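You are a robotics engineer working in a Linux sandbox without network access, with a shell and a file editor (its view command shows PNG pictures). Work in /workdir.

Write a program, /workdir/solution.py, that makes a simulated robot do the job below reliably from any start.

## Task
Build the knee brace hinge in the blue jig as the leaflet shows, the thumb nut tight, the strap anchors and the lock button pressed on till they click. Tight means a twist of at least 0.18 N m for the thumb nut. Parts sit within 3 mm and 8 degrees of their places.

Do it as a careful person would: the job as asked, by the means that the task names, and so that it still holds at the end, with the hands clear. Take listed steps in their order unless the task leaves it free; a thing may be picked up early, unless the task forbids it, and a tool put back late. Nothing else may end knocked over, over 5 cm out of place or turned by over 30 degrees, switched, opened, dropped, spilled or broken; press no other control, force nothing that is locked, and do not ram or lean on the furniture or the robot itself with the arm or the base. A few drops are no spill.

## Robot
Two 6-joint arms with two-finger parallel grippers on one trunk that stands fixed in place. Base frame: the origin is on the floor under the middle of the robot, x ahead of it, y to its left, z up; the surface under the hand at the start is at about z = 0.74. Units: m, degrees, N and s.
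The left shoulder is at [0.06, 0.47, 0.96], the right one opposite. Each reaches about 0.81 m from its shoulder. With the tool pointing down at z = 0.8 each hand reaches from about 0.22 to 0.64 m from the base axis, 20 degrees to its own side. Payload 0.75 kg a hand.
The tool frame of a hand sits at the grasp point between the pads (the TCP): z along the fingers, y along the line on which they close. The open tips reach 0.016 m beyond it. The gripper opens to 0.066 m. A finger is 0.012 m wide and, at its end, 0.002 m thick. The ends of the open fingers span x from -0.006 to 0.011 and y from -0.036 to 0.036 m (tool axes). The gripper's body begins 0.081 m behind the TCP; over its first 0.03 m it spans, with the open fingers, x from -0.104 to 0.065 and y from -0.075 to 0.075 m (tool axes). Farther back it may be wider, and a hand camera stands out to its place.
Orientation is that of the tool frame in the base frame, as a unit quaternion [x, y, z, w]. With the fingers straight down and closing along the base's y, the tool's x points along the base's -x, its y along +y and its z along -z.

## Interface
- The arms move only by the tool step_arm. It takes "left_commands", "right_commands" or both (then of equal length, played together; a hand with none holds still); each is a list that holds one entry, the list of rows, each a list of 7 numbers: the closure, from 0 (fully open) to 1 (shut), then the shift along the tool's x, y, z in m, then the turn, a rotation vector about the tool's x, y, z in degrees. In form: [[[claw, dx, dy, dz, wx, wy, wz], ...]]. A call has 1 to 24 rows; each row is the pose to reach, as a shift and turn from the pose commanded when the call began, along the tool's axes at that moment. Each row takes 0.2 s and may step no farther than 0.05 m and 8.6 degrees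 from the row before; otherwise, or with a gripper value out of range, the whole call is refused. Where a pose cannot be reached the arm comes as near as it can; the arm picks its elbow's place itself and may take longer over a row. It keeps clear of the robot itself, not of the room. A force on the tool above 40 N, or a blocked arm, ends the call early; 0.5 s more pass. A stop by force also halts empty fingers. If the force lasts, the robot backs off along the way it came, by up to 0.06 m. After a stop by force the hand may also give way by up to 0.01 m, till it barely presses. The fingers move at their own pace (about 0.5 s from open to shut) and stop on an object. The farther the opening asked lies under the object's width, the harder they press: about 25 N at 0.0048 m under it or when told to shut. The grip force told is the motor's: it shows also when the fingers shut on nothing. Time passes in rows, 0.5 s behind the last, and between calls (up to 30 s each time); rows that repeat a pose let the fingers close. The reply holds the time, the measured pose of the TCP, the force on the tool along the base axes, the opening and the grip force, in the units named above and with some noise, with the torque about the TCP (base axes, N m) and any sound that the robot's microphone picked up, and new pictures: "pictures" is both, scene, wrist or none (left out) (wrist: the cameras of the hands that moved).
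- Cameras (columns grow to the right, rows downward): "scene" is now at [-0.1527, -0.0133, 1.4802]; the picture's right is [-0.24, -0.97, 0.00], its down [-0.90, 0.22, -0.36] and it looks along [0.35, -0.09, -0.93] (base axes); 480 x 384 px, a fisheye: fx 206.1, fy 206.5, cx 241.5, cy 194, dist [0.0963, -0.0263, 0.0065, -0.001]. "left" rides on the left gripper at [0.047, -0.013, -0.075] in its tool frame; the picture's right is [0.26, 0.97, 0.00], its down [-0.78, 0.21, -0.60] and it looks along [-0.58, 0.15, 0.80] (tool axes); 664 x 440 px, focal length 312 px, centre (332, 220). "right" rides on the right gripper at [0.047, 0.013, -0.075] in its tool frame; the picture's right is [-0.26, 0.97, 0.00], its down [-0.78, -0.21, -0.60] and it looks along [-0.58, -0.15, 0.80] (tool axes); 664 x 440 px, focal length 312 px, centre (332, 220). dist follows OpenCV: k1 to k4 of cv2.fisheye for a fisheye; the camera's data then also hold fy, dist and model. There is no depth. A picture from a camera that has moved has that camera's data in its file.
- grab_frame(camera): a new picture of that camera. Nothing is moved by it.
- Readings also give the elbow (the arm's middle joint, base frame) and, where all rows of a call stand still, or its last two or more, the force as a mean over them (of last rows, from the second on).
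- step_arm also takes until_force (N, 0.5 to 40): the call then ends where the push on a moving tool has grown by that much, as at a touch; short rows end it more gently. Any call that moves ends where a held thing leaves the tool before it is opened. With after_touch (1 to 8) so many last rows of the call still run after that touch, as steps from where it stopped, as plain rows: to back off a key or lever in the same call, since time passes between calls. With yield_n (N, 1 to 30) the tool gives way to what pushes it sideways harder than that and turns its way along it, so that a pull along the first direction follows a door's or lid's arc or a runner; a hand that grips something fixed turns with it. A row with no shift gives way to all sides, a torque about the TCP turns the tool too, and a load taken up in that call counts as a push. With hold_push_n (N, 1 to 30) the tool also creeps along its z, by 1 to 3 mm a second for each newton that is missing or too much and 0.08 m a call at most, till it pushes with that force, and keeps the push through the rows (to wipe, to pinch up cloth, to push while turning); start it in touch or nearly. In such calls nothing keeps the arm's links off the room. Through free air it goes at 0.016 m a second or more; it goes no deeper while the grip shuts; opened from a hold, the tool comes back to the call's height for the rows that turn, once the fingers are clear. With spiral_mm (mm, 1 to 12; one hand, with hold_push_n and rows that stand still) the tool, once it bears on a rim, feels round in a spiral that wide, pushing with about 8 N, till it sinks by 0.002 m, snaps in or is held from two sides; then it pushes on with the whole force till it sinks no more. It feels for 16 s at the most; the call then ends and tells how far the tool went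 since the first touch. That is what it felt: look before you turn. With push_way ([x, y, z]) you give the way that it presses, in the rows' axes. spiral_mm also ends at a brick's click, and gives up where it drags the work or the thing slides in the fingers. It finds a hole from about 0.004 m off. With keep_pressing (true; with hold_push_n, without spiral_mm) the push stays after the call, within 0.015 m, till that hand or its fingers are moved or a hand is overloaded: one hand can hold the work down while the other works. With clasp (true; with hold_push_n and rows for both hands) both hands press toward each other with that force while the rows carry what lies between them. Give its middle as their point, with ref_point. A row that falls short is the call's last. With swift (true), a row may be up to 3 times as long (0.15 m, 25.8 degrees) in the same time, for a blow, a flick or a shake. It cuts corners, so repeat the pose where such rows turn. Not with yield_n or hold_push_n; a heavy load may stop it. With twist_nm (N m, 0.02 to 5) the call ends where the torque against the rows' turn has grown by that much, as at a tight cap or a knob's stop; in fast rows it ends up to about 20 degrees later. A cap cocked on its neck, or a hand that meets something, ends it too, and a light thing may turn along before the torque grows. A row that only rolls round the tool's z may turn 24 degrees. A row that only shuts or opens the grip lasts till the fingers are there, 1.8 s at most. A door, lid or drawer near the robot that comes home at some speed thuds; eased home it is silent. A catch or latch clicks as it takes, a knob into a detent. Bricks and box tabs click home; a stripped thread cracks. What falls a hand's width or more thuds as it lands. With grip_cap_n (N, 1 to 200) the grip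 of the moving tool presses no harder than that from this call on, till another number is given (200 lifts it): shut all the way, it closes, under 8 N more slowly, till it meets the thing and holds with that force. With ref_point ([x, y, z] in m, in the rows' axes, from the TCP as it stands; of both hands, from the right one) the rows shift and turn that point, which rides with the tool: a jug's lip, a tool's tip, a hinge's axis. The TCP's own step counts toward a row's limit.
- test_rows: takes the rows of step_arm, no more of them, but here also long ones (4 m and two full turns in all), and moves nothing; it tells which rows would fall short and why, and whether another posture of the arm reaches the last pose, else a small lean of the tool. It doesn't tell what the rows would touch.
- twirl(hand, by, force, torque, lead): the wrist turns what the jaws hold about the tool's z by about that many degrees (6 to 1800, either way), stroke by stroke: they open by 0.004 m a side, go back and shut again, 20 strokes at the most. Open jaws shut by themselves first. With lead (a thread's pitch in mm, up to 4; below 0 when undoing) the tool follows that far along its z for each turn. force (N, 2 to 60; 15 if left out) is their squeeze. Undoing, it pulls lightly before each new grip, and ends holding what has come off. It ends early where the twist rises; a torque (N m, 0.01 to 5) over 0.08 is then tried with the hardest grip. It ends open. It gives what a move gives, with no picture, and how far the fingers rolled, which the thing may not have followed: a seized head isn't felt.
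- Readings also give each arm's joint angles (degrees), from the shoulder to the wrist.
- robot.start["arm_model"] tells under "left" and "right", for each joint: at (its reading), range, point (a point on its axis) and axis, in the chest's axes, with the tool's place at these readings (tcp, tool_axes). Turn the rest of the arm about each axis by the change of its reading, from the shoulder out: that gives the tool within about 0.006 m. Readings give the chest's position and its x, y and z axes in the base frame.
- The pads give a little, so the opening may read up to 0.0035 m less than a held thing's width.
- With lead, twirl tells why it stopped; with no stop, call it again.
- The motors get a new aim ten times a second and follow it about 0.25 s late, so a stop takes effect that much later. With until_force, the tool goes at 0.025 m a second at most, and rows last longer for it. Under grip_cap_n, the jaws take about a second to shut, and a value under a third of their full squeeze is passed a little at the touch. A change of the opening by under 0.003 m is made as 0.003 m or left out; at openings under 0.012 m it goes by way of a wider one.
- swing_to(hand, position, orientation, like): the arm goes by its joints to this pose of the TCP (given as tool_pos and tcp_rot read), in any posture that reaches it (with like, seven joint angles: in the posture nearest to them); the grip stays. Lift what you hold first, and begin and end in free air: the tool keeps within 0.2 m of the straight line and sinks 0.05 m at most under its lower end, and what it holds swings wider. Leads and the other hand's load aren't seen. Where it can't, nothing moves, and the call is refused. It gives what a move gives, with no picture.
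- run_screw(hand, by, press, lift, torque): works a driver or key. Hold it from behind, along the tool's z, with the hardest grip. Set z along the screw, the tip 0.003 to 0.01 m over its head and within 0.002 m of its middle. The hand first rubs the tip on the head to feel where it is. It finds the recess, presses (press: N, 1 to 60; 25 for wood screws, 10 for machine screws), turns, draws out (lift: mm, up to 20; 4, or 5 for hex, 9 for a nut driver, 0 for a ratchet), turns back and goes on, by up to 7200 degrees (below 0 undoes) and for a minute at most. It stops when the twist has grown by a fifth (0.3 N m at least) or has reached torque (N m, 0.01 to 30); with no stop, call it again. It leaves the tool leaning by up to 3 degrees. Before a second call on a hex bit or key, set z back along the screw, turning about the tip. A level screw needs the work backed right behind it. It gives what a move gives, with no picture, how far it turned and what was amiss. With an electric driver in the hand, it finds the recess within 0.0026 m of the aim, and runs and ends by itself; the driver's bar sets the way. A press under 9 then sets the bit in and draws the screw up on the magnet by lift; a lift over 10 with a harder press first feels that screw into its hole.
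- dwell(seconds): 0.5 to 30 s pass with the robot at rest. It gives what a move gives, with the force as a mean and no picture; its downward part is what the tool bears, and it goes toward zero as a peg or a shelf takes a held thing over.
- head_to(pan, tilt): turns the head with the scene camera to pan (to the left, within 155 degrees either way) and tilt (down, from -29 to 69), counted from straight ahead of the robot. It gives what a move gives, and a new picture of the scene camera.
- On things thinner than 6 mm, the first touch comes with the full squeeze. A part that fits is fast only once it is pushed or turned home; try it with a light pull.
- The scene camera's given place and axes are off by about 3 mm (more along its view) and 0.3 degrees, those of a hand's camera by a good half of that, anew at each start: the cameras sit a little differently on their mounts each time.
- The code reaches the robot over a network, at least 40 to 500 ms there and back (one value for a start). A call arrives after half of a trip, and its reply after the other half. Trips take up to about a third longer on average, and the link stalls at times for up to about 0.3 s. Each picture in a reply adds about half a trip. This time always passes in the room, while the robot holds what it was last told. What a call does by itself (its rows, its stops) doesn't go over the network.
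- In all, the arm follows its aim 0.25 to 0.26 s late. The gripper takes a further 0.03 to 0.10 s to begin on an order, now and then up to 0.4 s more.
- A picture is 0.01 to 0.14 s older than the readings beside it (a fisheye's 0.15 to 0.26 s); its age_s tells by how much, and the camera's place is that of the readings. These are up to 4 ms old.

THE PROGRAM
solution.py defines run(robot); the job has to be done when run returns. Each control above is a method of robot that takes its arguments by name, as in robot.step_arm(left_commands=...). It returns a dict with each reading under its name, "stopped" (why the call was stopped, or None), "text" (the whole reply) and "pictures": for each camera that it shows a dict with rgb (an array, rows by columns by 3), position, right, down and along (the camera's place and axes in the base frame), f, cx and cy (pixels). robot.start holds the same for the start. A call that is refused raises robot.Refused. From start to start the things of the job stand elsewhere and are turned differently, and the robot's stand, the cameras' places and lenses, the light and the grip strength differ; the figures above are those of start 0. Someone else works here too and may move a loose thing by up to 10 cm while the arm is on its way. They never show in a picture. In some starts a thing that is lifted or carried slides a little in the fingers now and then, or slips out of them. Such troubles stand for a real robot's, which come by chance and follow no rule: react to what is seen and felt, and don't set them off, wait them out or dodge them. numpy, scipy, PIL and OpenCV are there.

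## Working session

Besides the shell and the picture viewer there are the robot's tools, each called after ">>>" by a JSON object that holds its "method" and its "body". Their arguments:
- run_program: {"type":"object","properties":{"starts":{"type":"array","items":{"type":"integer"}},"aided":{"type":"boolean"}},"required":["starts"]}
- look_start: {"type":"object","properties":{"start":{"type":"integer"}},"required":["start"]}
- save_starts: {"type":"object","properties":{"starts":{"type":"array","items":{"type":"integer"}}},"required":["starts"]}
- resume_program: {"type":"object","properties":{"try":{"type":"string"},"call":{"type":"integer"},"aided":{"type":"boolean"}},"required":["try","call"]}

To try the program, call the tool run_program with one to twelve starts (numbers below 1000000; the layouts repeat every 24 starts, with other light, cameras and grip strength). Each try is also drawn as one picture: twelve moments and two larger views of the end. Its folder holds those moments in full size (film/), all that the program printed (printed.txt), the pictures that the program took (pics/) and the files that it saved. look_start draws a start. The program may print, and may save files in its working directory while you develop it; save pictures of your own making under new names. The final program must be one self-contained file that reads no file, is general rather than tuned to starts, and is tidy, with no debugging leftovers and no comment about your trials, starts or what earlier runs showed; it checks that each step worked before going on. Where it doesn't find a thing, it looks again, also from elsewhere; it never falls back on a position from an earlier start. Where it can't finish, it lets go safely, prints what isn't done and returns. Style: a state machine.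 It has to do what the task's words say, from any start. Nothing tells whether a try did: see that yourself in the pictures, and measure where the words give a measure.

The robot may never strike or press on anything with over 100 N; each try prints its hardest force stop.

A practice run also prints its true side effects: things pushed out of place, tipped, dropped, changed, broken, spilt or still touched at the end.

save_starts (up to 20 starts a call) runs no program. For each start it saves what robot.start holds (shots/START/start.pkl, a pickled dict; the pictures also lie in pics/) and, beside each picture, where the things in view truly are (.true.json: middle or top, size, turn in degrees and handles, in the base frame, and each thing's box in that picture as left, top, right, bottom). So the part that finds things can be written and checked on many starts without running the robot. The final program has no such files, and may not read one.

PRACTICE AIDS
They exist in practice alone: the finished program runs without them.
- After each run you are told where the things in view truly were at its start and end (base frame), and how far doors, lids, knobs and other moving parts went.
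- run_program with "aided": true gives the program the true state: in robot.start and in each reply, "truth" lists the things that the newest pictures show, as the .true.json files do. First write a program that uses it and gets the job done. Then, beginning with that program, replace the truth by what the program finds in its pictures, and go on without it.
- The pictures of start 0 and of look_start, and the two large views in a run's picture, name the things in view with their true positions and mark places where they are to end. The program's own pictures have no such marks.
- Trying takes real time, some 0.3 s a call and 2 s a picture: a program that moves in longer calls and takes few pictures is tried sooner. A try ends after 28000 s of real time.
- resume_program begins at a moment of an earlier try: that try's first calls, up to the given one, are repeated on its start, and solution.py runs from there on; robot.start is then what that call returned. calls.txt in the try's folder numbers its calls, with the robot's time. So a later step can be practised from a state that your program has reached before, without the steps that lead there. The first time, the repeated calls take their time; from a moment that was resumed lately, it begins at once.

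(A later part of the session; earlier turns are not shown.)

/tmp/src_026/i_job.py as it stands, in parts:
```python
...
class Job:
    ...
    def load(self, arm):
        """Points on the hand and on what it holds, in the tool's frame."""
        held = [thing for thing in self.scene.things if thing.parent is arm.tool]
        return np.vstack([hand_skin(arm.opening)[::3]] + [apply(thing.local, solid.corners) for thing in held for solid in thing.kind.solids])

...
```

```bash
cd /workdir; cat dev/z_dev.py; ls dev
```

```text
# ======== DEV ONLY
import pickle, io, os, time, traceback
DEV = dict(calls=[], n=0, shot=None, im=None, t=0.0, cpu=time.process_time(), out=None)
np.set_printoptions(suppress=True, linewidth=200)

def say(text):
    if DEV['out'] is None: DEV['out'] = open('log.txt', 'w')
    DEV['out'].write(f"[{DEV['n']:3d} {DEV['t']:6.1f}] {text}\n"); DEV['out'].flush()

class Recorder:
    def __init__(s, robot): s.robot = robot; s.start = robot.start; s.Refused = robot.Refused
    def __getattr__(s, name):
        def call(**kw):
            reply = getattr(s.robot, name)(**kw); DEV['n'] += 1; DEV['t'] = reply.get('t', DEV['t'])
            if reply.get('truth'): DEV['truth'] = reply['truth']
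            slim = dict(reply); slim['pictures'] = {c: {k: v for k, v in p.items() if k != 'rgb'} for c, p in reply.get('pictures', {}).items()}
            DEV['calls'].append((DEV['n'], name, kw, slim))
            extra = [l for l in reply['text'].split('\n') if l and not l.startswith(('t:', 'left', 'right', 'chest', 'head pan', 'truth', 'pictures', 'stops so far')) and name != 'grab_frame']
            if extra or reply.get('stopped'): say(f"    ! {name} {reply.get('stopped')} {extra}"[:400])
            return reply
        return call

class Pk(pickle.Pickler):
    def persistent_id(s, o):
        if isinstance(o, Recorder): return 'robot'
        if isinstance(o, type) and globals().get(o.__name__) is o: return 'class:' + o.__name__
        if type(o).__name__ == 'Kind': return next(('kind:' + n for n, k in KINDS.items() if k is o), None)
    def reducer_override(s, o):
        if not isinstance(o, type) and globals().get(type(o).__name__) is type(o) and not isinstance(o, tuple):
            return object.__new__(type(o)).__reduce_ex__(1)[:2] + (o.__dict__,)
        if isinstance(o, tuple) and hasattr(o, '_fields'): return type(o), tuple(o)
        return NotImplemented

def load_snapshot(path, robot):
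    class Up(pickle.Unpickler):
        def persistent_load(s, i):
            return robot if i == 'robot' else KINDS[i[5:]] if i.startswith('kind:') else globals()[i[6:]]
    return Up(open(path, 'rb')).load()

def flush_overlay():
    if DEV['im'] is not None: cv2.imwrite(f"ov/{DEV['imn']:03d}.jpg", DEV['im'][::-1, ::-1], [1, 88]); DEV['im'] = None

def LOG(text, shot=None, arm=None, thing=None, fit=None, job=None, state=None, goal=None, point=None):
    if job is not None:
        flush_overlay(); os.makedirs('snap', exist_ok=True)
        with open(f"snap/{DEV['n']:03d}_{state.__name__}.pkl", 'wb') as f: Pk(f).dump((job, state.__name__, DEV['n']))
        if state.__name__ == 'next_step': pickle.dump(DEV['calls'], open('calls.pkl', 'wb'))
        say(f"== {state.__name__} step {len(job.placed)} cpu {time.process_time() - DEV['cpu']:.0f} at {time.strftime('%H:%M:%S')}")
        if len(job.placed) >= DEV.get('stop', 99) or DEV['t'] > DEV.get('tmax', 2300): raise StopIteration
        return
    if goal is not None:
        p = GRIP_POINT if point is None else point; T = arm.tool.world(); way = -goal[:2, 0] / norm(goal[:2, 0]); R = np.array([[*way, 0], [-way[1], way[0], 0], [0, 0, 1]])
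        text = f"  {text}: miss {(R @ (apply(T, p) - apply(goal, p)) / MM).round(1)} {(R @ gap(T, goal)[3:] / DEG).round(1)} F {(R @ arm.reply[arm.hand + '_force']).round(0)} open {arm.opening / MM:.1f}"
    if shot is not None:
        os.makedirs('ov', exist_ok=True)
        if shot is not DEV['shot']:
            flush_overlay(); DEV.update(shot=shot, imn=DEV['n'], im=np.clip(shot.image[..., ::-1] * 215, 0, 255).astype(np.uint8).copy())
        if DEV['im'] is not None:
            th = [(thing.kind.solids, fit.place)] + [(s, inverse(arm.camera.local) @ p) for s, p in arm.fingers()] + [([prism('table', oblong(3000, 3000), 900, 910, False)], np.eye(4))]
            e = Sketch(shot, th).edges(5); col = (0, 200, 0) if thing.name in ('jig', 'tray') else (0, 0, 255)
            for p in shot.project(apply(fit.place, e.point)): cv2.circle(DEV['im'], tuple(np.rint(p * 16).astype(int).tolist()), 8, col, -1, cv2.LINE_AA, 4)
        place, cov = thing.belief.expect(arm.camera, thing); Rw = arm.camera.world()[:3, :3]
        text += f" d {(both_halves(Rw) @ gap(fit.place, place) / ([MM] * 3 + [DEG] * 3)).round(1)} s {thing.belief.surprise(arm.camera, thing, fit):.0f}"
        T = DEV.get('truth'); T = T.get('things', T) if isinstance(T, dict) else T
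        if T and thing.name not in ('jig', 'tray'):
            W = arm.camera.world() @ fit.place; near = [t for t in T if thing.name.split()[0] in t['name'] and norm(np.subtract(t['centre'], W[:3, 3])) < 0.13]
            if near:
                t = min(near, key=lambda t: norm(np.subtract(t['centre'], W[:3, 3])))
                text += f" | seen {(W[:3, 3] / MM).round(1)} true {t['centre'][:2]} foot {t['foot_top_z'][0]} yaw {t['yaw']} tilt {t['tilt']}"
    say(text)

def run(robot):
    robot = Recorder(robot); DEV.update(CONFIG)
    try:
        if DEV.get('snap') and robot.start['t'] > 5:
            job, state, DEV['n'] = load_snapshot(DEV['snap'], robot); state = getattr(job, DEV.get('state', state))
        else:
            job = Job(robot); state = job.start
        job.run(state)
    except StopIteration: pass
    except Exception:
        say(traceback.format_exc()); print(traceback.format_exc()[-600:])
    flush_overlay(); pickle.dump(DEV['calls'], open('calls.pkl', 'wb'))
    print('placed', len(job.placed), 't', DEV['t'], 'calls', DEV['n'], 'cpu', round(time.process_time() - DEV['cpu']))
D.json
armerr.pkl
armerr.py
armerr2.py
ba0.py
base0.py
bias.py
brief.py
build.py
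colours.py
dyn.py
dyn2.py
dyn3.py
dyn4.py
dyn5.py
dyn6.py
fake.py
finger.pkl
fit_finger.py
fit_model.py
fixtures.pkl
held.py
ins.py
joints.py
jq.py
lg.sh
lib.py
mfit.py
models_p.py
mont.py
ov.py
rp.py
state.pkl
sub.py
t_creep.py
t_plan.py
t_scene.py
t_start.py
tr.py
u.py
x_shim.py
z_dev.py
zoom.py
```

```bash
cd /workdir; cat dev/lg.sh dev/brief.py dev/tr.py; cat /tmp/t1.py /tmp/t7.py; grep -n "== \|plan " runs/026_start8/log.txt | sed -n '/step 14/,$p' | head -40
```

```text
#!/bin/bash
# lg.sh run from to [width]: log lines between two call numbers
awk -v a=$2 -v b=$3 '{n=substr($0,2); sub(/^ +/,"",n); n=n+0; if(n>=a&&n<=b) print}' /workdir/runs/$1/log.txt | grep -v "  ? \| jig \| tray \|None \['stops so" | sed 's/  */ /g' | cut -c1-${4:-190}
"""brief.py run : one line per step"""
import sys,re
for run in sys.argv[1:]:
    print('#',run)
    L=[l for l in open(f'/workdir/runs/{run}/log.txt').read().splitlines() if "None ['stops so far" not in l]
    cur=None;out='';t0=0
    for l in L:
        m=re.match(r'\[\s*(\d+)\s+([\d.]+)\] (.*)',l)
        if not m: print(l); continue
        n,t,s=int(m[1]),float(m[2]),m[3]
        if s.startswith('== '):
            st=s.split()[1]; k=int(s.split()[3])
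            if k!=cur:
                if out: print(f'{cur:2d} {t-t0:4.0f}s',out)
                cur=k;out=f'@{n}';t0=t
            if st in('search','recover','set_down','give_up','report','withdraw','reach_nut','press'): out+=f' {st.upper()}@{n}'
        elif s.startswith('plan'): p=s.split(); i=p.index('cost'); out+=f' | {" ".join(p[1:i-1])} {p[i-1][0].upper()} t{p[i+3]} d{p[i+5]}'+(' relay' if 'True' in s else '')+' '
        elif s.startswith('  hover'): out+='h'
        elif s.startswith('  grasp'): out+='G'
        elif s.startswith('  entered'): out+='E'
        elif s.startswith('sits'): out+=' sits'+re.sub(r'\s+',' ',s[s.index('['):]).replace('tilt ','t').replace('turned ','y')
        elif s.startswith('    !'): out+=' !'+('force' if 'force' in s else 'left' if 'left the' in s else 'snap' if 'snap' in s else 'thud' if 'thud' in s else s[6:60])+f'@{n}'
        elif s.startswith('  turned'): out+='.'
        elif s.startswith('clicked'): out+=' '+s
    print(f'{cur:2d} {t-t0:4.0f}s',out)
"""tr.py run name [from to]: true pose of things of that name whenever it changes"""
import sys,pickle
C=pickle.load(open(f'/workdir/runs/{sys.argv[1]}/calls.pkl','rb')); a,b=(map(int,sys.argv[3:5]) if len(sys.argv)>4 else (0,99999)); last=None
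for n,name,kw,r in C:
    T=r.get('truth'); T=T.get('things',T) if isinstance(T,dict) else T
    if not T or not a<=n<=b: continue
    now=[(t['centre'],t['yaw'],t['tilt']) for t in T if sys.argv[2] in t['name']]
    if now and now!=last: print(n,now); last=now
import sys; sys.path.insert(0,'/workdir/dev')
from ins import *
A=[a for s in range(10) for a in attempts(f'026_start{s}')]
for a in A:
    if a['name']==sys.argv[1]: print(a['run'][-1],a['step'],a['k'],f"@{a['n']}",f"h{np.degrees(a['h']):.0f}",'hov',a['hover'][:2],'aim',a['aim'],'rot',a['rot'],'off',a['off'],'yaw',a['true'] and (a['true']['yaw'],a['true']['tilt']),a['stages'],'end',a['sinks'][-1],'OK' if a['ok'] else '')
import re,glob,numpy as np,collections
D=collections.defaultdict(list)
for d in sorted(glob.glob('runs/026_start*')):
    name=None;state=None;seq=[]
    for l in open(d+'/log.txt'):
        if '== ' in l: state=l.split('== ')[1].split()[0]; seq=[]
        m=re.search(r'plan (.*) (left|right) cost',l)
        if m: name=m[1]
        m=re.search(r'sink ([\d.]+): miss \[(.*?)\]',l)
        if m and state=='place': seq.append((float(m[1]),float(m[2].split()[2])))
        m=re.search(r'entered (\d+) at ([-\d.]+) tilt ([\d.]+)',l)
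        if m and state=='place':
            ok=float(m[2])<float(m[1])+2.8
            if any(b>0.7*a and a>2.5 for a,b in seq) or not ok: D[name].append(f"{d[-1]}{'+' if ok else '-'}[{seq[0][0]:.0f}>"+'>'.join(f'{b:.1f}' for a,b in seq)+f' t{m[3]}]')
            seq=[]
for k in D: print(k,' '.join(D[k]))
898:[543  862.0] == choose step 14 cpu 30 at 04:25:55
899:[543  862.0] plan nut right cost 6.6 tilt 47 drop 0.0 relay False width 35 skew 0
900:[543  862.0] == pick step 14 cpu 30 at 04:25:55
904:[547  874.9] == search step 14 cpu 30 at 04:26:15
914:[550  882.7] == choose step 14 cpu 30 at 04:26:26
915:[550  882.7] plan nut right cost 6.9 tilt 47 drop 0.0 relay False width 35 skew 0
916:[550  882.7] == pick step 14 cpu 30 at 04:26:26
927:[562  904.1] == place step 14 cpu 31 at 04:27:02
976:[595  950.6] == release step 14 cpu 32 at 04:30:53
977:[597  954.1] == check step 14 cpu 32 at 04:31:03
983:[599  956.6] == reach_nut step 14 cpu 32 at 04:31:07
991:[606  974.2] == screw step 14 cpu 33 at 04:31:38
997:[610  982.8] == screw step 14 cpu 33 at 04:32:17
1003:[614  991.7] == screw step 14 cpu 33 at 04:32:59
1009:[618 1001.0] == screw step 14 cpu 34 at 04:33:37
1015:[622 1010.1] == screw step 14 cpu 34 at 04:34:16
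1021:[626 1019.2] == screw step 14 cpu 34 at 04:34:55
1027:[630 1028.3] == screw step 14 cpu 35 at 04:35:36
1033:[634 1037.5] == screw step 14 cpu 35 at 04:36:17
1039:[638 1046.2] == screw step 14 cpu 35 at 04:36:57
1045:[642 1055.1] == screw step 14 cpu 35 at 04:37:47
1051:[646 1064.0] == screw step 14 cpu 35 at 04:38:24
1057:[650 1073.0] == screw step 14 cpu 35 at 04:38:57
1063:[654 1081.7] == screw step 14 cpu 35 at 04:39:41
1069:[658 1091.0] == screw step 14 cpu 36 at 04:40:22
1075:[662 1100.0] == screw step 14 cpu 36 at 04:41:09
1081:[666 1109.0] == screw step 14 cpu 36 at 04:41:50
1087:[670 1118.2] == screw step 14 cpu 36 at 04:42:29
1093:[674 1126.9] == screw step 14 cpu 36 at 04:43:03
1099:[678 1135.8] == screw step 14 cpu 36 at 04:43:35
1105:[682 1144.8] == screw step 14 cpu 36 at 04:44:11
1111:[686 1153.7] == screw step 14 cpu 37 at 04:44:54
1117:[690 1162.7] == screw step 14 cpu 37 at 04:45:37
1123:[694 1172.1] == screw step 14 cpu 37 at 04:46:21
1129:[698 1181.5] == screw step 14 cpu 37 at 04:47:09
1135:[702 1190.7] == screw step 14 cpu 38 at 04:48:00
1145:[710 1205.0] == screw step 14 cpu 38 at 04:49:34
1155:[718 1219.1] == screw step 14 cpu 38 at 04:51:16
1165:[726 1233.5] == screw step 14 cpu 39 at 04:52:56
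1175:[734 1248.0] == screw step 14 cpu 39 at 04:54:25
```

```bash
cd /workdir; for s in 0 1 2 3 4 5 6 8; do echo "--- $s"; awk '/== place step 14/{f=1} /== reach_nut|== search|== choose/{f=0} f' runs/026_start$s/log.txt | grep -E "sink|entered|glide|sits|== " | cut -c1-150 | tail -12; done
```

```text
--- 0
[881 1141.7]   glide: miss [ 1.4 -1.1  7.6] [ 0.4 -0.1  0.2] F [ 1. -1.  1.] open 33.3
[882 1142.8]   glide: miss [ 1.  -1.2  3.3] [ 0.2 -0.1  0.2] F [1. 0. 1.] open 33.3
[883 1143.6]   glide: miss [-0.8 -1.3 -0.8] [0.1 0.2 0.1] F [ 2. -0.  0.] open 33.3
[885 1146.6]   glide: miss [ 0.8 -2.7  5.7] [-0.1  0.2 -0.2] F [ 1. -0.  1.] open 32.5
[886 1147.6]   glide: miss [ 0.  -0.6  1.6] [-0.1  0.2 -0.2] F [ 1. -0.  0.] open 32.5
[887 1148.5]   glide: miss [-0.4 -0.4 -1.4] [-0.2  0.4 -0.2] F [ 0. -1.  1.] open 32.5
[888 1149.8]   sink 7.8: miss [-0.2 -0.3  1.9] [-0.2  0.2 -0.3] F [ 1. -0.  1.] open 32.5
[889 1150.6]   sink 1.9: miss [-0.3 -0.2  0.1] [-0.2  0.3 -0.2] F [-0.  1.  2.] open 32.5
[890 1150.6]   entered 0 at 0.2 tilt 0.6: miss [-1.1 -0.1  0.2] [ 0.3 -0.5  1.5] F [-0.  1.  2.] open 32.5
[890 1150.6] == release step 14 cpu 45 at 04:42:02
[892 1153.5] == check step 14 cpu 45 at 04:42:08
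[894 1156.0] sits nut [-0.2  0.3 -0.2] tilt 0.1 turned 0.0
--- 1
[523  709.6] == place step 14 cpu 27 at 04:20:27
[528  718.5]   glide: miss [0.9 0.9 4.5] [-0.   0.4  0.5] F [-0. -0. -0.] open 33.9
[529  719.5]   glide: miss [-0.1  0.2 -1.1] [0.1 0.4 0.4] F [ 2. -1.  0.] open 33.9
[530  720.7]   sink 8.1: miss [-0.3  0.2  1.1] [0.1 0.4 0.4] F [-0. -1.  1.] open 33.9
[531  721.5]   sink 1.1: miss [-0.3 -0.  -0.2] [0.1 0.4 0.6] F [-0. -0.  2.] open 33.9
[532  721.5]   entered 0 at -0.1 tilt 0.2: miss [-0.4 -0.1 -0.1] [0.1 0.2 0.6] F [-0. -0.  2.] open 33.9
[532  721.5] == release step 14 cpu 27 at 04:20:56
[534  724.2] == check step 14 cpu 27 at 04:21:07
[536  726.7] sits nut [-0.   0.  -0.1] tilt 0.1 turned 0.0
--- 2
[677 1125.4] == place step 14 cpu 38 at 04:40:12
[682 1134.5]   glide: miss [-0.3  1.9  3.4] [ 0.   0.3 -0.1] F [-5.  0.  0.] open 32.6
[683 1135.5]   glide: miss [-0.5  0.1  1.5] [-0.   0.3 -0.2] F [-6.  1. -0.] open 32.6
[684 1136.6]   glide: miss [-0.  -0.1  1.4] [ 0.1  0.3 -0.1] F [-5.  1.  2.] open 32.6
[685 1137.6]   glide: miss [-0.1 -0.2 -0.3] [ 0.1  0.3 -0.1] F [-5.  0.  0.] open 32.6
[686 1139.0]   sink 8.9: miss [ 0.4 -0.3  0.4] [-0.   0.2 -0.2] F [-4.  0.  1.] open 32.6
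[687 1139.0]   entered 0 at 0.9 tilt 0.1: miss [ 0.  -0.   0.9] [-0.1  0.  -0.7] F [-4.  0.  1.] open 32.6
[687 1139.0] == release step 14 cpu 38 at 04:40:57
[689 1142.8] == check step 14 cpu 39 at 04:41:08
[691 1145.5] sits nut [-0.2  0.1 -0.2] tilt 0.1 turned 0.0
--- 3
[459  717.3] == place step 14 cpu 27 at 04:19:57
[464  727.3]   glide: miss [0.3 0.6 4.6] [ 0.1 -0.2  0.4] F [0. 1. 2.] open 35.0
[465  728.5]   glide: miss [ 0.4  0.1 -0.7] [ 0.1 -0.2  0.4] F [0. 0. 1.] open 35.0
[466  729.9]   sink 8.5: miss [-0.7  0.   0.1] [0.2 0.1 0.5] F [-0.  0.  2.] open 35.0
[467  729.9]   entered 0 at 0.3 tilt 0.3: miss [-0.6 -0.1  0.3] [-0.1 -0.3  0.6] F [-0.  0.  2.] open 35.0
[467  729.9] == release step 14 cpu 28 at 04:20:28
[469  733.3] == check step 14 cpu 28 at 04:20:40
[471  735.9] sits nut [-0.   0.  -0.2] tilt 0.0 turned 0.0
--- 4
[489  702.9] == place step 14 cpu 29 at 04:20:08
[495  716.0]   glide: miss [0.9 0.4 6.1] [-0.1  0.3 -0.4] F [0. 0. 1.] open 32.3
[496  717.0]   glide: miss [0.1 0.3 1.2] [-0.   0.1 -0.5] F [1. 0. 1.] open 32.3
[497  717.8]   glide: miss [ 0.1  0.2 -0.2] [-0.1  0.2 -0.5] F [ 1. -0.  1.] open 32.3
[498  719.1]   sink 9.0: miss [-0.3 -0.3  0.4] [-0.1  0.3 -0.5] F [1. 1. 0.] open 32.3
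[499  719.1]   entered 0 at 0.8 tilt 0.3: miss [-0.6 -0.2  0.8] [-0.3 -0.1 -0.5] F [1. 1. 0.] open 32.3
[499  719.1] == release step 14 cpu 29 at 04:20:44
[501  722.1] == check step 14 cpu 29 at 04:20:50
[503  724.5] sits nut [ 0.  -0.1 -0.2] tilt 0.0 turned 0.0
--- 5
[473  800.1] == place step 14 cpu 29 at 04:23:45
[478  810.3]   glide: miss [0.8 2.2 6.1] [ 0.2 -0.2  0.8] F [1. 1. 1.] open 32.8
[479  811.6]   glide: miss [0.4 0.6 1.8] [ 0.3 -0.2  0.7] F [1. 1. 0.] open 32.8
[480  812.6]   glide: miss [-0.7  0.7 -0.9] [ 0.4 -0.1  0.8] F [ 1.  1. -0.] open 32.8
[482  816.2]   glide: miss [ 0.9 -1.3  5.1] [-0.   0.1 -0.1] F [0. 0. 0.] open 32.8
[483  817.6]   glide: miss [ 0.2 -0.1  1.6] [-0.   0.1 -0.1] F [1. 0. 1.] open 32.8
[484  818.6]   glide: miss [-0.1  0.5  0. ] [-0.   0.1 -0.1] F [ 1. -1.  0.] open 32.8
[485  820.1]   sink 9.2: miss [-0.6  0.3 -0.2] [-0.   0.2 -0. ] F [ 0. -1.  1.] open 32.8
[486  820.1]   entered 0 at 0.1 tilt 0.1: miss [-1.   0.1  0.1] [-0.1 -0.1  1.1] F [ 0. -1.  1.] open 32.8
[486  820.1] == release step 14 cpu 30 at 04:24:34
[488  824.4] == check step 14 cpu 30 at 04:24:47
[490  827.1] sits nut [-0.1 -0.1 -0.2] tilt 0.1 turned 0.0
--- 6
[493  830.1]   glide: miss [0.8 1.6 0.5] [0.  0.2 0.6] F [-5. -0.  0.] open 33.4
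[495  833.6]   glide: miss [-1.   2.3  4. ] [-0.2  0.   0.1] F [-5.  1.  1.] open 33.4
[496  834.9]   glide: miss [-0.2  0.8 -0.4] [-0.1 -0.   0.1] F [-5. -1.  1.] open 33.4
[500  841.1]   glide: miss [0.8 2.4 6.2] [0.  0.  0.4] F [1. 1. 1.] open 33.4
[501  842.4]   glide: miss [ 0.9 -0.1  3.7] [-0.  -0.   0.2] F [ 1. -1.  1.] open 33.4
[502  843.6]   glide: miss [-0.1 -0.  -0.9] [-0.  -0.   0.2] F [ 1. -0.  1.] open 33.4
[503  845.1]   sink 8.3: miss [-0.1 -0.3  1.1] [ 0.  -0.2  0.1] F [1. 0. 1.] open 33.1
[504  846.1]   sink 1.1: miss [ 0.2 -0.4 -0.2] [-0.  -0.3  0.1] F [0. 1. 2.] open 33.1
[505  846.1]   entered 0 at -0.0 tilt 0.7: miss [-0.5 -0.4 -0. ] [ 0.2  0.6 -0.2] F [0. 1. 2.] open 33.1
[505  846.1] == release step 14 cpu 29 at 04:26:35
[507  850.3] == check step 14 cpu 29 at 04:26:47
[509  852.9] sits nut [-0.1 -0.  -0.1] tilt 0.0 turned 0.0
--- 8
[586  940.6]   glide: miss [0.4 0.7 1. ] [ 0.2  1.1 -0.6] F [-0.  1. -1.] open 32.4
[587  941.6]   glide: miss [0.7 0.  0.4] [ 0.1  1.1 -0.5] F [ 1.  1. -0.] open 32.4
[589  945.0]   glide: miss [ 1.2 -0.2  6.5] [ 0.1  0.3 -0.2] F [1. 0. 0.] open 32.4
[590  946.2]   glide: miss [ 0.4 -0.1  2.8] [ 0.   0.1 -0.2] F [1. 1. 0.] open 32.4
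[591  947.2]   glide: miss [ 0.3 -0.3  1.3] [ 0.1  0.1 -0.2] F [ 0. -0. -0.] open 32.4
[592  948.2]   glide: miss [ 0.1 -0.2 -0. ] [ 0.1  0.1 -0.2] F [ 2.  1. -0.] open 32.4
[593  949.6]   sink 9.2: miss [ 0.2 -0.1  1.1] [ 0.1  0.1 -0.1] F [ 2. -0. -0.] open 32.4
[594  950.6]   sink 1.1: miss [-0.1  0.  -0.1] [ 0.1  0.1 -0.1] F [ 1. -0. -1.] open 32.4
[595  950.6]   entered 0 at 0.6 tilt 0.4: miss [-0.1 -0.1  0.6] [ 0.2  0.3 -0.9] F [ 1. -0. -1.] open 32.4
[595  950.6] == release step 14 cpu 32 at 04:30:53
[597  954.1] == check step 14 cpu 32 at 04:31:03
[599  956.6] sits nut [-0.1 -0.  -0.4] tilt 0.1 turned 0.0
```

```bash
cd /workdir; dev/lg.sh 026_start8 562 600 170; python3 dev/brief.py 026_start8 | tail -8 | cut -c1-400; dev/lg.sh 026_start0 868 886 170
```

```text
[562 904.1] == place step 14 cpu 31 at 04:27:02
[565 912.3] right hub 0.78 n12 d [-0.2 0.1 -0. -0. -0. -0. ] s 0 | seen [589.5 16. 762.1] true [0.599, 0.01] foot 0.762 yaw -90.0 tilt 0
[565 912.3] right plate 0.88 n53 d [-0. -0.1 0. 0.1 0.1 -0.3] s 1 | seen [588.7 15.9 785.2] true [0.598, 0.01] foot 0.785 yaw -91.0 tilt 0
[565 912.3] right nut 0.97 n83 d [-0.8 -0.5 0.2 -0. 1.6 -0.5] s 4 | seen [567.8 -5.5 833.3] true [0.57, -0.011] foot 0.833 yaw 25.0 tilt 1
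[566 915.3] hover: miss [1.6 1.4 6.7] [0.1 0.2 0.1] F [-1. -0. 1.] open 32.8
[567 915.3] right hub 0.70 n13 d [-0.1 0.1 0. -0. -0. -0. ] s 0 | seen [589.5 16. 762.1] true [0.599, 0.01] foot 0.762 yaw -90.0 tilt 0
[567 915.3] right plate 0.93 n46 d [ 0. 0.1 0. 0. 0.1 -0.2] s 1 | seen [588.8 16. 785.1] true [0.598, 0.01] foot 0.785 yaw -91.0 tilt 0
[567 915.3] right nut 0.98 n87 d [-0.2 -0.1 0. 0.1 0.4 -0.4] s 1 | seen [589.3 17.5 816.1] true [0.592, 0.012] foot 0.816 yaw 26.0 tilt 0
[568 917.1] glide: miss [0.9 0.1 4. ] [0.2 0.3 0. ] F [1. 0. 2.] open 32.8
[569 918.3] glide: miss [-0.8 -0. -1.9] [0.2 0.5 0.1] F [ 1. -0. 0.] open 32.8
[570 920.5] hover: miss [ 3. -1.3 10.2] [0.2 0.1 0. ] F [1. 1. 0.] open 32.8
[571 922.5] hover: miss [1.1 0.5 5.9] [-0.1 -0. 0.2] F [1. 0. 0.] open 32.8
[572 922.5] right hub 0.75 n14 d [-0. -0. -0. -0. -0. -0.] s 0 | seen [589.5 16. 762.1] true [0.599, 0.01] foot 0.762 yaw -90.0 tilt 0
[572 922.5] right plate 0.94 n46 d [ 0.1 0. -0. -0. 0.1 -0.1] s 0 | seen [588.8 16. 785.1] true [0.598, 0.01] foot 0.785 yaw -91.0 tilt 0
[572 922.5] right nut 0.97 n85 d [-0.1 -0.1 0. -0. 0.2 -0.3] s 0 | seen [590. 16.8 815.3] true [0.592, 0.011] foot 0.815 yaw 26.0 tilt 1
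[573 924.3] glide: miss [-0.2 0.4 1.4] [-0.2 0.2 -0.1] F [-2. -0. 1.] open 32.8
[574 925.3] glide: miss [0.1 0.2 1.3] [-0.2 0.1 -0.1] F [0. 0. 1.] open 32.8
[575 926.3] glide: miss [-0.2 0.1 -0.6] [-0.2 0.1 -0.1] F [-1. 1. 1.] open 32.8
[576 927.7] sink 8.6: miss [1.4 0. 6.1] [-0.3 -0.6 -0. ] F [-3. 1. 5.] open 32.8
[577 928.9] sink 6.1: miss [ 1.4 -0.1 5.9] [-0.3 -0.6 -0. ] F [-4. 1. 5.] open 32.8
[578 928.9] right nut 0.97 n84 d [-0.2 -0. 0. 0.2 0.1 -0.2] s 0 | seen [589.7 16.4 806.6] true [0.593, 0.011] foot 0.806 yaw 26.0 tilt 1
[578 928.9] entered 0 at 6.2 tilt 0.6: miss [0.7 0.2 6.2] [-0.1 -0.6 -0.2] F [-4. 1. 5.] open 32.8
[581 933.4] right hub 0.05 n1 d [-0.3 0.5 -0.1 -0. -0. -0. ] s 0 | seen [589.1 16.5 762. ] true [0.579, -0.013] foot 0.791 yaw -86.0 tilt 0
[581 933.4] right plate 0.06 n3 d [-0.1 0. -0.3 0. 0. 0. ] s 0 | seen [588.6 16. 784.9] true [0.579, -0.013] foot 0.813 yaw -84.0 tilt 6
[581 933.4] right nut 0.85 n69 d [ 0.2 -0. -0. 0. -0.4 -0.1] s 0 | seen [568.9 -8.2 829.5] true [0.572, -0.013] foot 0.829 yaw 26.0 tilt 0
[582 936.7] hover: miss [0.1 1.6 7.5] [-0. 0.6 0.5] F [-1. 0. -1.] open 32.4
[583 936.7] right hub 0.05 n1 d [ 1.3 -1.6 2.9 3.2 2.7 -0. ] s 15 | seen [590.8 14.4 765. ] true [0.598, 0.01] foot 0.777 yaw -91.0 tilt 1
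[583 936.7] right plate 0.11 n8 d [-1.2 2.8 5.5 1. -0.1 2.3] s 90 | seen [587.5 18.7 790.7] true [0.598, 0.01] foot 0.799 yaw -89.0 tilt 5
[583 936.7] right nut 0.85 n82 d [-0.2 -0.1 0. -0.6 0.7 -1.2] s 2 | seen [587.8 16.5 816.5] true [0.591, 0.01] foot 0.816 yaw 26.0 tilt 1
[584 938.6] glide: miss [-0.3 1.5 1.6] [ 0.1 1.5 -0.5] F [-2. 2. 0.] open 32.4
[585 939.6] glide: miss [-0.3 1.3 1.2] [ 0.1 1.5 -0.5] F [-2. 1. -0.] open 32.4
[586 940.6] glide: miss [0.4 0.7 1. ] [ 0.2 1.1 -0.6] F [-0. 1. -1.] open 32.4
[587 941.6] glide: miss [0.7 0. 0.4] [ 0.1 1.1 -0.5] F [ 1. 1. -0.] open 32.4
[588 943.8] hover: miss [ 2. -0.6 9. ] [-0. 0.4 -0.2] F [ 2. -0. -1.] open 32.4
[589 945.0] glide: miss [ 1.2 -0.2 6.5] [ 0.1 0.3 -0.2] F [1. 0. 0.] open 32.4
[590 946.2] glide: miss [ 0.4 -0.1 2.8] [ 0. 0.1 -0.2] F [1. 1. 0.] open 32.4
[591 947.2] glide: miss [ 0.3 -0.3 1.3] [ 0.1 0.1 -0.2] F [ 0. -0. -0.] open 32.4
[592 948.2] glide: miss [ 0.1 -0.2 -0. ] [ 0.1 0.1 -0.2] F [ 2. 1. -0.] open 32.4
[593 949.6] sink 9.2: miss [ 0.2 -0.1 1.1] [ 0.1 0.1 -0.1] F [ 2. -0. -0.] open 32.4
[594 950.6] sink 1.1: miss [-0.1 0. -0.1] [ 0.1 0.1 -0.1] F [ 1. -0. -1.] open 32.4
[595 950.6] right nut 0.88 n87 d [-0. 0. -0. -0.1 0.3 -1.1] s 0 | seen [589. 15.2 801. ] true [0.592, 0.01] foot 0.801 yaw 26.0 tilt 0
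[595 950.6] entered 0 at 0.6 tilt 0.4: miss [-0.1 -0.1 0.6] [ 0.2 0.3 -0.9] F [ 1. -0. -1.] open 32.4
[595 950.6] == release step 14 cpu 32 at 04:30:53
[597 954.1] == check step 14 cpu 32 at 04:31:03
[599 956.6] right nut 0.94 n84 d [-0. 0. -0.5 -0. -0.1 -1.6] s 1 | seen [589.4 15.8 799.9] true [0.591, 0.01] foot 0.8 yaw 26.0 tilt 0
[599 956.6] right hub 0.00 n0 d [0. 0. 0. 0. 0. 0.] s 0 | seen [589.3 16. 761.8] true [0.599, 0.01] foot 0.762 yaw -91.0 tilt 0
[599 956.6] right plate 0.67 n30 d [ 1.4 0.8 1.5 0.3 -0.1 0.5] s 25 | seen [590. 16.7 786.5] true [0.599, 0.01] foot 0.787 yaw -90.0 tilt 1
[599 956.6] sits nut [-0.1 -0. -0.4] tilt 0.1 turned 0.0
[599 956.6] == reach_nut step 14 cpu 32 at 04:31:07
[599 956.6] stroke left 72
 8   47s @320 | washer L t39 d6.4 hGhhEE sits[-0.2 -0.3 0.2] t0.1 y0.0
 9   87s @349 | calf bar R t43 d1.5 hGhhhhhEhhEE sits[-0.3 0.3 0.3] t0.4 y0.2
10   61s @407 | washer L t39 d6.4 hGhEhhhEE sits[ 0.2 -0.1 0.5] t0.1 y0.0
11   52s @445 | plate R t47 d0.0 hGhEE sits[-0.6 0.3 0.5] t0.1 y0.5
12   60s @476 | green pin L t39 d1.8 hGhhhhEE sits[-0.1 0.1 -0.2] t0.7 y0.0
13   43s @514 | red pin L t43 d2.9 hGhhEE sits[-0.2 0.1 -0.4] t0.1 y0.0
14  441s @543 | nut R t47 d0.0  SEARCH@547 | nut R t47 d0.0 hGhhhEhhE sits[-0.1 -0. -0.4] t0.1 y0.0 REACH_NUT@599h............................................................................................
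15 1159s @765 | button R t23 d0.0 relay hG SET_DOWN@775h | button L t35 d0.0 hGhhEhhhhhEhhhhEhEhEhEhhhEhE SET_DOWN@925h | button L t35 d0.0 hGhhEhhhEhhhEhhEhEhhhEhhhEhE SET_DOWN@1080h | button L t35 d0.0 hGhEhhEhhhhhEhEhEhEhhhhhEhhhhhE SET_DOWN@1252h | button L t35 d0.0 hGhEhEhhhhhEhhEhEhhEhhhhhEhhhhhE SET_DOWN@1432h | button L t35 d0.0 hGhEhEhhhhEhEhhEhhhhEhhhhEhE SET_DOWN@1593
[868 1127.3] right hub 0.74 n12 d [ 0.1 -0.1 0.1 0. 0. 0. ] s 0 | seen [593.5 9.7 762. ] true [0.599, 0.01] foot 0.762 yaw -90.0 tilt 0
[868 1127.3] right plate 0.82 n45 d [ 0.1 0.1 -0.1 0. 0.2 -0.3] s 1 | seen [592.7 10. 785. ] true [0.599, 0.01] foot 0.785 yaw -92.0 tilt 0
[868 1127.3] right nut 0.90 n87 d [ 0.1 0.1 -0. 0. 0. 0.4] s 0 | seen [593.8 6.6 817.7] true [0.593, 0.007] foot 0.817 yaw -121.0 tilt 1
[869 1128.7] glide: miss [-1.5 -1. 2.7] [-0.1 0.3 0. ] F [-5. -1. -0.] open 33.6
[870 1129.7] glide: miss [-0.7 -0.2 1.9] [ 0. 0.1 -0. ] F [-5. -0. 0.] open 33.6
[871 1130.5] glide: miss [-0.1 -0.2 1.9] [-0. -0. -0.] F [-4. 0. 0.] open 33.6
[872 1131.3] glide: miss [-0.1 0.3 -1.7] [ 0. 0.1 -0. ] F [-5. -0. 0.] open 33.6
[873 1132.5] sink 7.5: miss [2.1 0.3 6.7] [-0. -0.4 -0. ] F [-5. 0. 3.] open 33.3
[874 1133.5] sink 6.7: miss [2.6 0.5 6.4] [ 0. -0.6 0. ] F [-4. -1. 3.] open 33.3
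[875 1133.5] right nut 0.94 n95 d [-1. -1.2 0.1 -3.1 2. 1.5] s 6 | seen [593.6 10.3 807.4] true [0.593, 0.012] foot 0.806 yaw -119.0 tilt 3
[875 1133.5] entered 0 at 7.0 tilt 3.0: miss [0.8 0.4 7. ] [-1. 2.8 1. ] F [-4. -1. 3.] open 33.3
[878 1137.9] right hub 0.76 n9 d [ 0.1 -0. 0.1 -0. 0. 0. ] s 0 | seen [593.5 9.8 762. ] true [0.6, 0.01] foot 0.762 yaw -91.0 tilt 0
[878 1137.9] right plate 0.85 n46 d [ 0.5 0.3 0.1 -0. 0.2 -0.6] s 3 | seen [593.2 10.2 785.2] true [0.6, 0.011] foot 0.785 yaw -93.0 tilt 0
[878 1137.9] right nut 0.97 n83 d [-0.1 -0.2 -0. -0.9 0.6 1.1] s 1 | seen [570.2 -9.4 835.5] true [0.57, -0.008] foot 0.835 yaw -120.0 tilt 0
[879 1140.4] hover: miss [ 2.6 -1.9 11.2] [-0. -0.3 -0.1] F [-1. 1. 0.] open 33.3
[880 1140.4] right hub 0.70 n12 d [-0. -0. 0. 0. -0. -0.] s 0 | seen [593.8 10.1 762. ] true [0.6, 0.01] foot 0.762 yaw -91.0 tilt 0
[880 1140.4] right plate 0.81 n38 d [-0.1 -0. -0. -0. 0.1 -0.4] s 1 | seen [593.1 10.2 785.1] true [0.6, 0.011] foot 0.785 yaw -93.0 tilt 0
[880 1140.4] right nut 0.96 n79 d [-0. -0. -0. -0.2 0.3 0.3] s 0 | seen [596.2 10. 821. ] true [0.596, 0.011] foot 0.82 yaw -121.0 tilt 1
[881 1141.7] glide: miss [ 1.4 -1.1 7.6] [ 0.4 -0.1 0.2] F [ 1. -1. 1.] open 33.3
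[882 1142.8] glide: miss [ 1. -1.2 3.3] [ 0.2 -0.1 0.2] F [1. 0. 1.] open 33.3
[883 1143.6] glide: miss [-0.8 -1.3 -0.8] [0.1 0.2 0.1] F [ 2. -0. 0.] open 33.3
[884 1145.6] hover: miss [ 0.9 -2.5 10.6] [-0.1 0.2 -0. ] F [ 0. -0. 0.] open 32.5
[885 1146.6] glide: miss [ 0.8 -2.7 5.7] [-0.1 0.2 -0.2] F [ 1. -0. 1.] open 32.5
[886 1147.6] glide: miss [ 0. -0.6 1.6] [-0.1 0.2 -0.2] F [ 1. -0. 0.] open 32.5
```

```bash
cd /workdir; for n in hub nut plate pad; do echo $n; python3 dev/tr.py 026_start8 $n 570 600; done; python3 - <<'E'
import pickle
C=pickle.load(open('/workdir/runs/026_start8/calls.pkl','rb'))
for n,name,kw,r in C:
    if 575<=n<=584:
        print(n,name,{k:(v if 'commands' not in k else len(v[0])) for k,v in kw.items()}, r.get('right_tool_pos'), r.get('right_force'), r.get('t'))
        if name=='grab_frame':
            T=r.get('truth'); T=T.get('things',T) if isinstance(T,dict) else T
            print([(t['name'],t['foot_top_z']) for t in T if any(w in t['name'] for w in ('hub','nut','plate','washer'))])
E
```

```text
hub
570 [([0.599, 0.01, 0.785], -90.0, 0)]
576 [([0.6, 0.01, 0.784], -90.0, 0)]
579 [([0.602, 0.01, 0.804], -90.0, 1)]
580 [([0.579, -0.013, 0.815], -86.0, 0)]
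582 [([0.598, 0.01, 0.802], -91.0, 1)]
584 [([0.598, 0.01, 0.797], -90.0, 1)]
585 [([0.598, 0.01, 0.796], -90.0, 1)]
586 [([0.599, 0.01, 0.796], -91.0, 1)]
588 [([0.601, 0.01, 0.804], -91.0, 1)]
589 [([0.6, 0.01, 0.801], -91.0, 0)]
590 [([0.6, 0.01, 0.798], -91.0, 0)]
591 [([0.599, 0.009, 0.796], -91.0, 0)]
592 [([0.599, 0.009, 0.795], -91.0, 0)]
593 [([0.599, 0.01, 0.787], -91.0, 0)]
594 [([0.599, 0.009, 0.786], -91.0, 0)]
596 [([0.599, 0.01, 0.785], -91.0, 0)]
nut
570 [([0.595, 0.011, 0.832], 26.0, 1)]
571 [([0.592, 0.011, 0.828], 26.0, 1)]
572 [([0.592, 0.011, 0.827], 26.0, 1)]
573 [([0.591, 0.01, 0.823], 26.0, 1)]
574 [([0.592, 0.01, 0.823], 26.0, 1)]
575 [([0.591, 0.01, 0.821], 26.0, 1)]
576 [([0.593, 0.011, 0.819], 26.0, 1)]
577 [([0.593, 0.011, 0.818], 26.0, 1)]
579 [([0.594, 0.01, 0.831], 25.0, 1)]
580 [([0.572, -0.013, 0.841], 26.0, 0)]
582 [([0.591, 0.011, 0.829], 26.0, 1)]
583 [([0.591, 0.01, 0.829], 26.0, 1)]
584 [([0.591, 0.01, 0.824], 26.0, 1)]
585 [([0.591, 0.01, 0.823], 26.0, 1)]
586 [([0.592, 0.01, 0.823], 26.0, 1)]
588 [([0.593, 0.011, 0.831], 26.0, 1)]
589 [([0.593, 0.01, 0.828], 26.0, 0)]
590 [([0.592, 0.01, 0.825], 26.0, 0)]
591 [([0.592, 0.01, 0.823], 26.0, 0)]
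592 [([0.592, 0.01, 0.822], 26.0, 0)]
593 [([0.592, 0.01, 0.814], 26.0, 0)]
594 [([0.592, 0.01, 0.813], 26.0, 0)]
596 [([0.591, 0.01, 0.812], 26.0, 0)]
plate
570 [([0.598, 0.01, 0.789], -91.0, 0)]
576 [([0.599, 0.01, 0.789], -92.0, 1)]
577 [([0.599, 0.01, 0.789], -92.0, 0)]
579 [([0.601, 0.009, 0.811], -92.0, 6)]
580 [([0.579, -0.013, 0.821], -84.0, 6)]
582 [([0.598, 0.011, 0.806], -89.0, 5)]
583 [([0.598, 0.01, 0.806], -89.0, 5)]
584 [([0.598, 0.01, 0.801], -89.0, 4)]
585 [([0.598, 0.01, 0.8], -89.0, 3)]
586 [([0.599, 0.01, 0.8], -89.0, 3)]
587 [([0.599, 0.01, 0.8], -90.0, 3)]
588 [([0.6, 0.01, 0.809], -90.0, 6)]
589 [([0.6, 0.01, 0.806], -90.0, 5)]
590 [([0.599, 0.01, 0.802], -90.0, 4)]
591 [([0.599, 0.01, 0.8], -90.0, 3)]
592 [([0.599, 0.01, 0.799], -90.0, 3)]
593 [([0.599, 0.01, 0.793], -90.0, 1)]
594 [([0.599, 0.01, 0.792], -90.0, 1)]
596 [([0.599, 0.01, 0.791], -90.0, 1)]
pad
570 [([0.593, 0.01, 0.757], -89.0, 0), ([0.592, 0.115, 0.772], 90.0, 0), ([0.592, 0.204, 0.772], -90.0, 0), ([0.593, -0.086, 0.779], 90.0, 0), ([0.593, -0.166, 0.779], -90.0, 0)]
576 [([0.593, 0.01, 0.756], -89.0, 0), ([0.592, 0.115, 0.772], 90.0, 0), ([0.592, 0.204, 0.772], -90.0, 0), ([0.593, -0.085, 0.78], 90.0, 0), ([0.593, -0.166, 0.779], -90.0, 0)]
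579 [([0.593, 0.01, 0.757], -89.0, 0), ([0.592, 0.115, 0.772], 90.0, 0), ([0.592, 0.204, 0.772], -90.0, 0), ([0.593, -0.085, 0.779], 90.0, 0), ([0.593, -0.165, 0.779], -90.0, 0)]
580 [([0.593, 0.01, 0.757], -89.0, 0), ([0.592, 0.115, 0.772], 90.0, 0), ([0.591, 0.205, 0.772], -90.0, 0), ([0.591, -0.086, 0.779], 90.0, 0), ([0.592, -0.165, 0.779], -91.0, 0)]
582 [([0.593, 0.01, 0.757], -89.0, 0), ([0.592, 0.115, 0.772], 90.0, 0), ([0.591, 0.205, 0.772], -90.0, 0), ([0.591, -0.085, 0.779], 90.0, 0), ([0.592, -0.165, 0.779], -90.0, 0)]
587 [([0.593, 0.01, 0.757], -89.0, 0), ([0.592, 0.115, 0.772], 90.0, 0), ([0.591, 0.205, 0.772], -90.0, 0), ([0.592, -0.085, 0.779], 90.0, 0), ([0.592, -0.165, 0.779], -90.0, 0)]
575 step_arm {'right_commands': 1, 'hold_push_n': 3, 'push_way': [0.769, -0.098, 0.632]} [0.5923, 0.0021, 0.8346] [-1.0, 0.2, 1.4] 926.3
576 step_arm {'right_commands': 3, 'hold_push_n': 3, 'push_way': [0.742, 0.008, 0.67]} [0.5933, 0.003, 0.832] [-2.8, -2.0, 4.8] 927.7
577 step_arm {'right_commands': 2, 'hold_push_n': 3, 'push_way': [0.742, 0.008, 0.67]} [0.5934, 0.0029, 0.8318] [-3.2, -2.0, 5.0] 928.9
578 grab_frame {'camera': 'right'} None None None
[('hinge hub', [0.76, 0.807]), ('nylon washer', [0.767, 0.77]), ('angle plate', [0.784, 0.793]), ('thumb nut', [0.806, 0.831])]
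579 step_arm {'right_commands': 5} [0.5947, 0.0021, 0.844] [3.5, 1.9, -3.5] 931.2
580 step_arm {'right_commands': 7} [0.5723, -0.0211, 0.855] [2.9, 4.0, -1.8] 933.4
581 grab_frame {'camera': 'right'} None None None
[('hinge hub', [0.791, 0.838]), ('nylon washer', [0.797, 0.801]), ('angle plate', [0.813, 0.828]), ('thumb nut', [0.829, 0.854])]
582 step_arm {'right_commands': 8} [0.5916, 0.0034, 0.8427] [-1.1, -0.6, -1.0] 936.7
583 grab_frame {'camera': 'right'} None None None
[('hinge hub', [0.777, 0.826]), ('nylon washer', [0.784, 0.788]), ('angle plate', [0.799, 0.813]), ('thumb nut', [0.816, 0.841])]
584 step_arm {'right_commands': 2, 'hold_push_n': 3, 'push_way': [0.738, -0.228, 0.635]} [0.5916, 0.003, 0.8374] [-2.9, -0.1, 0.0] 938.6
```

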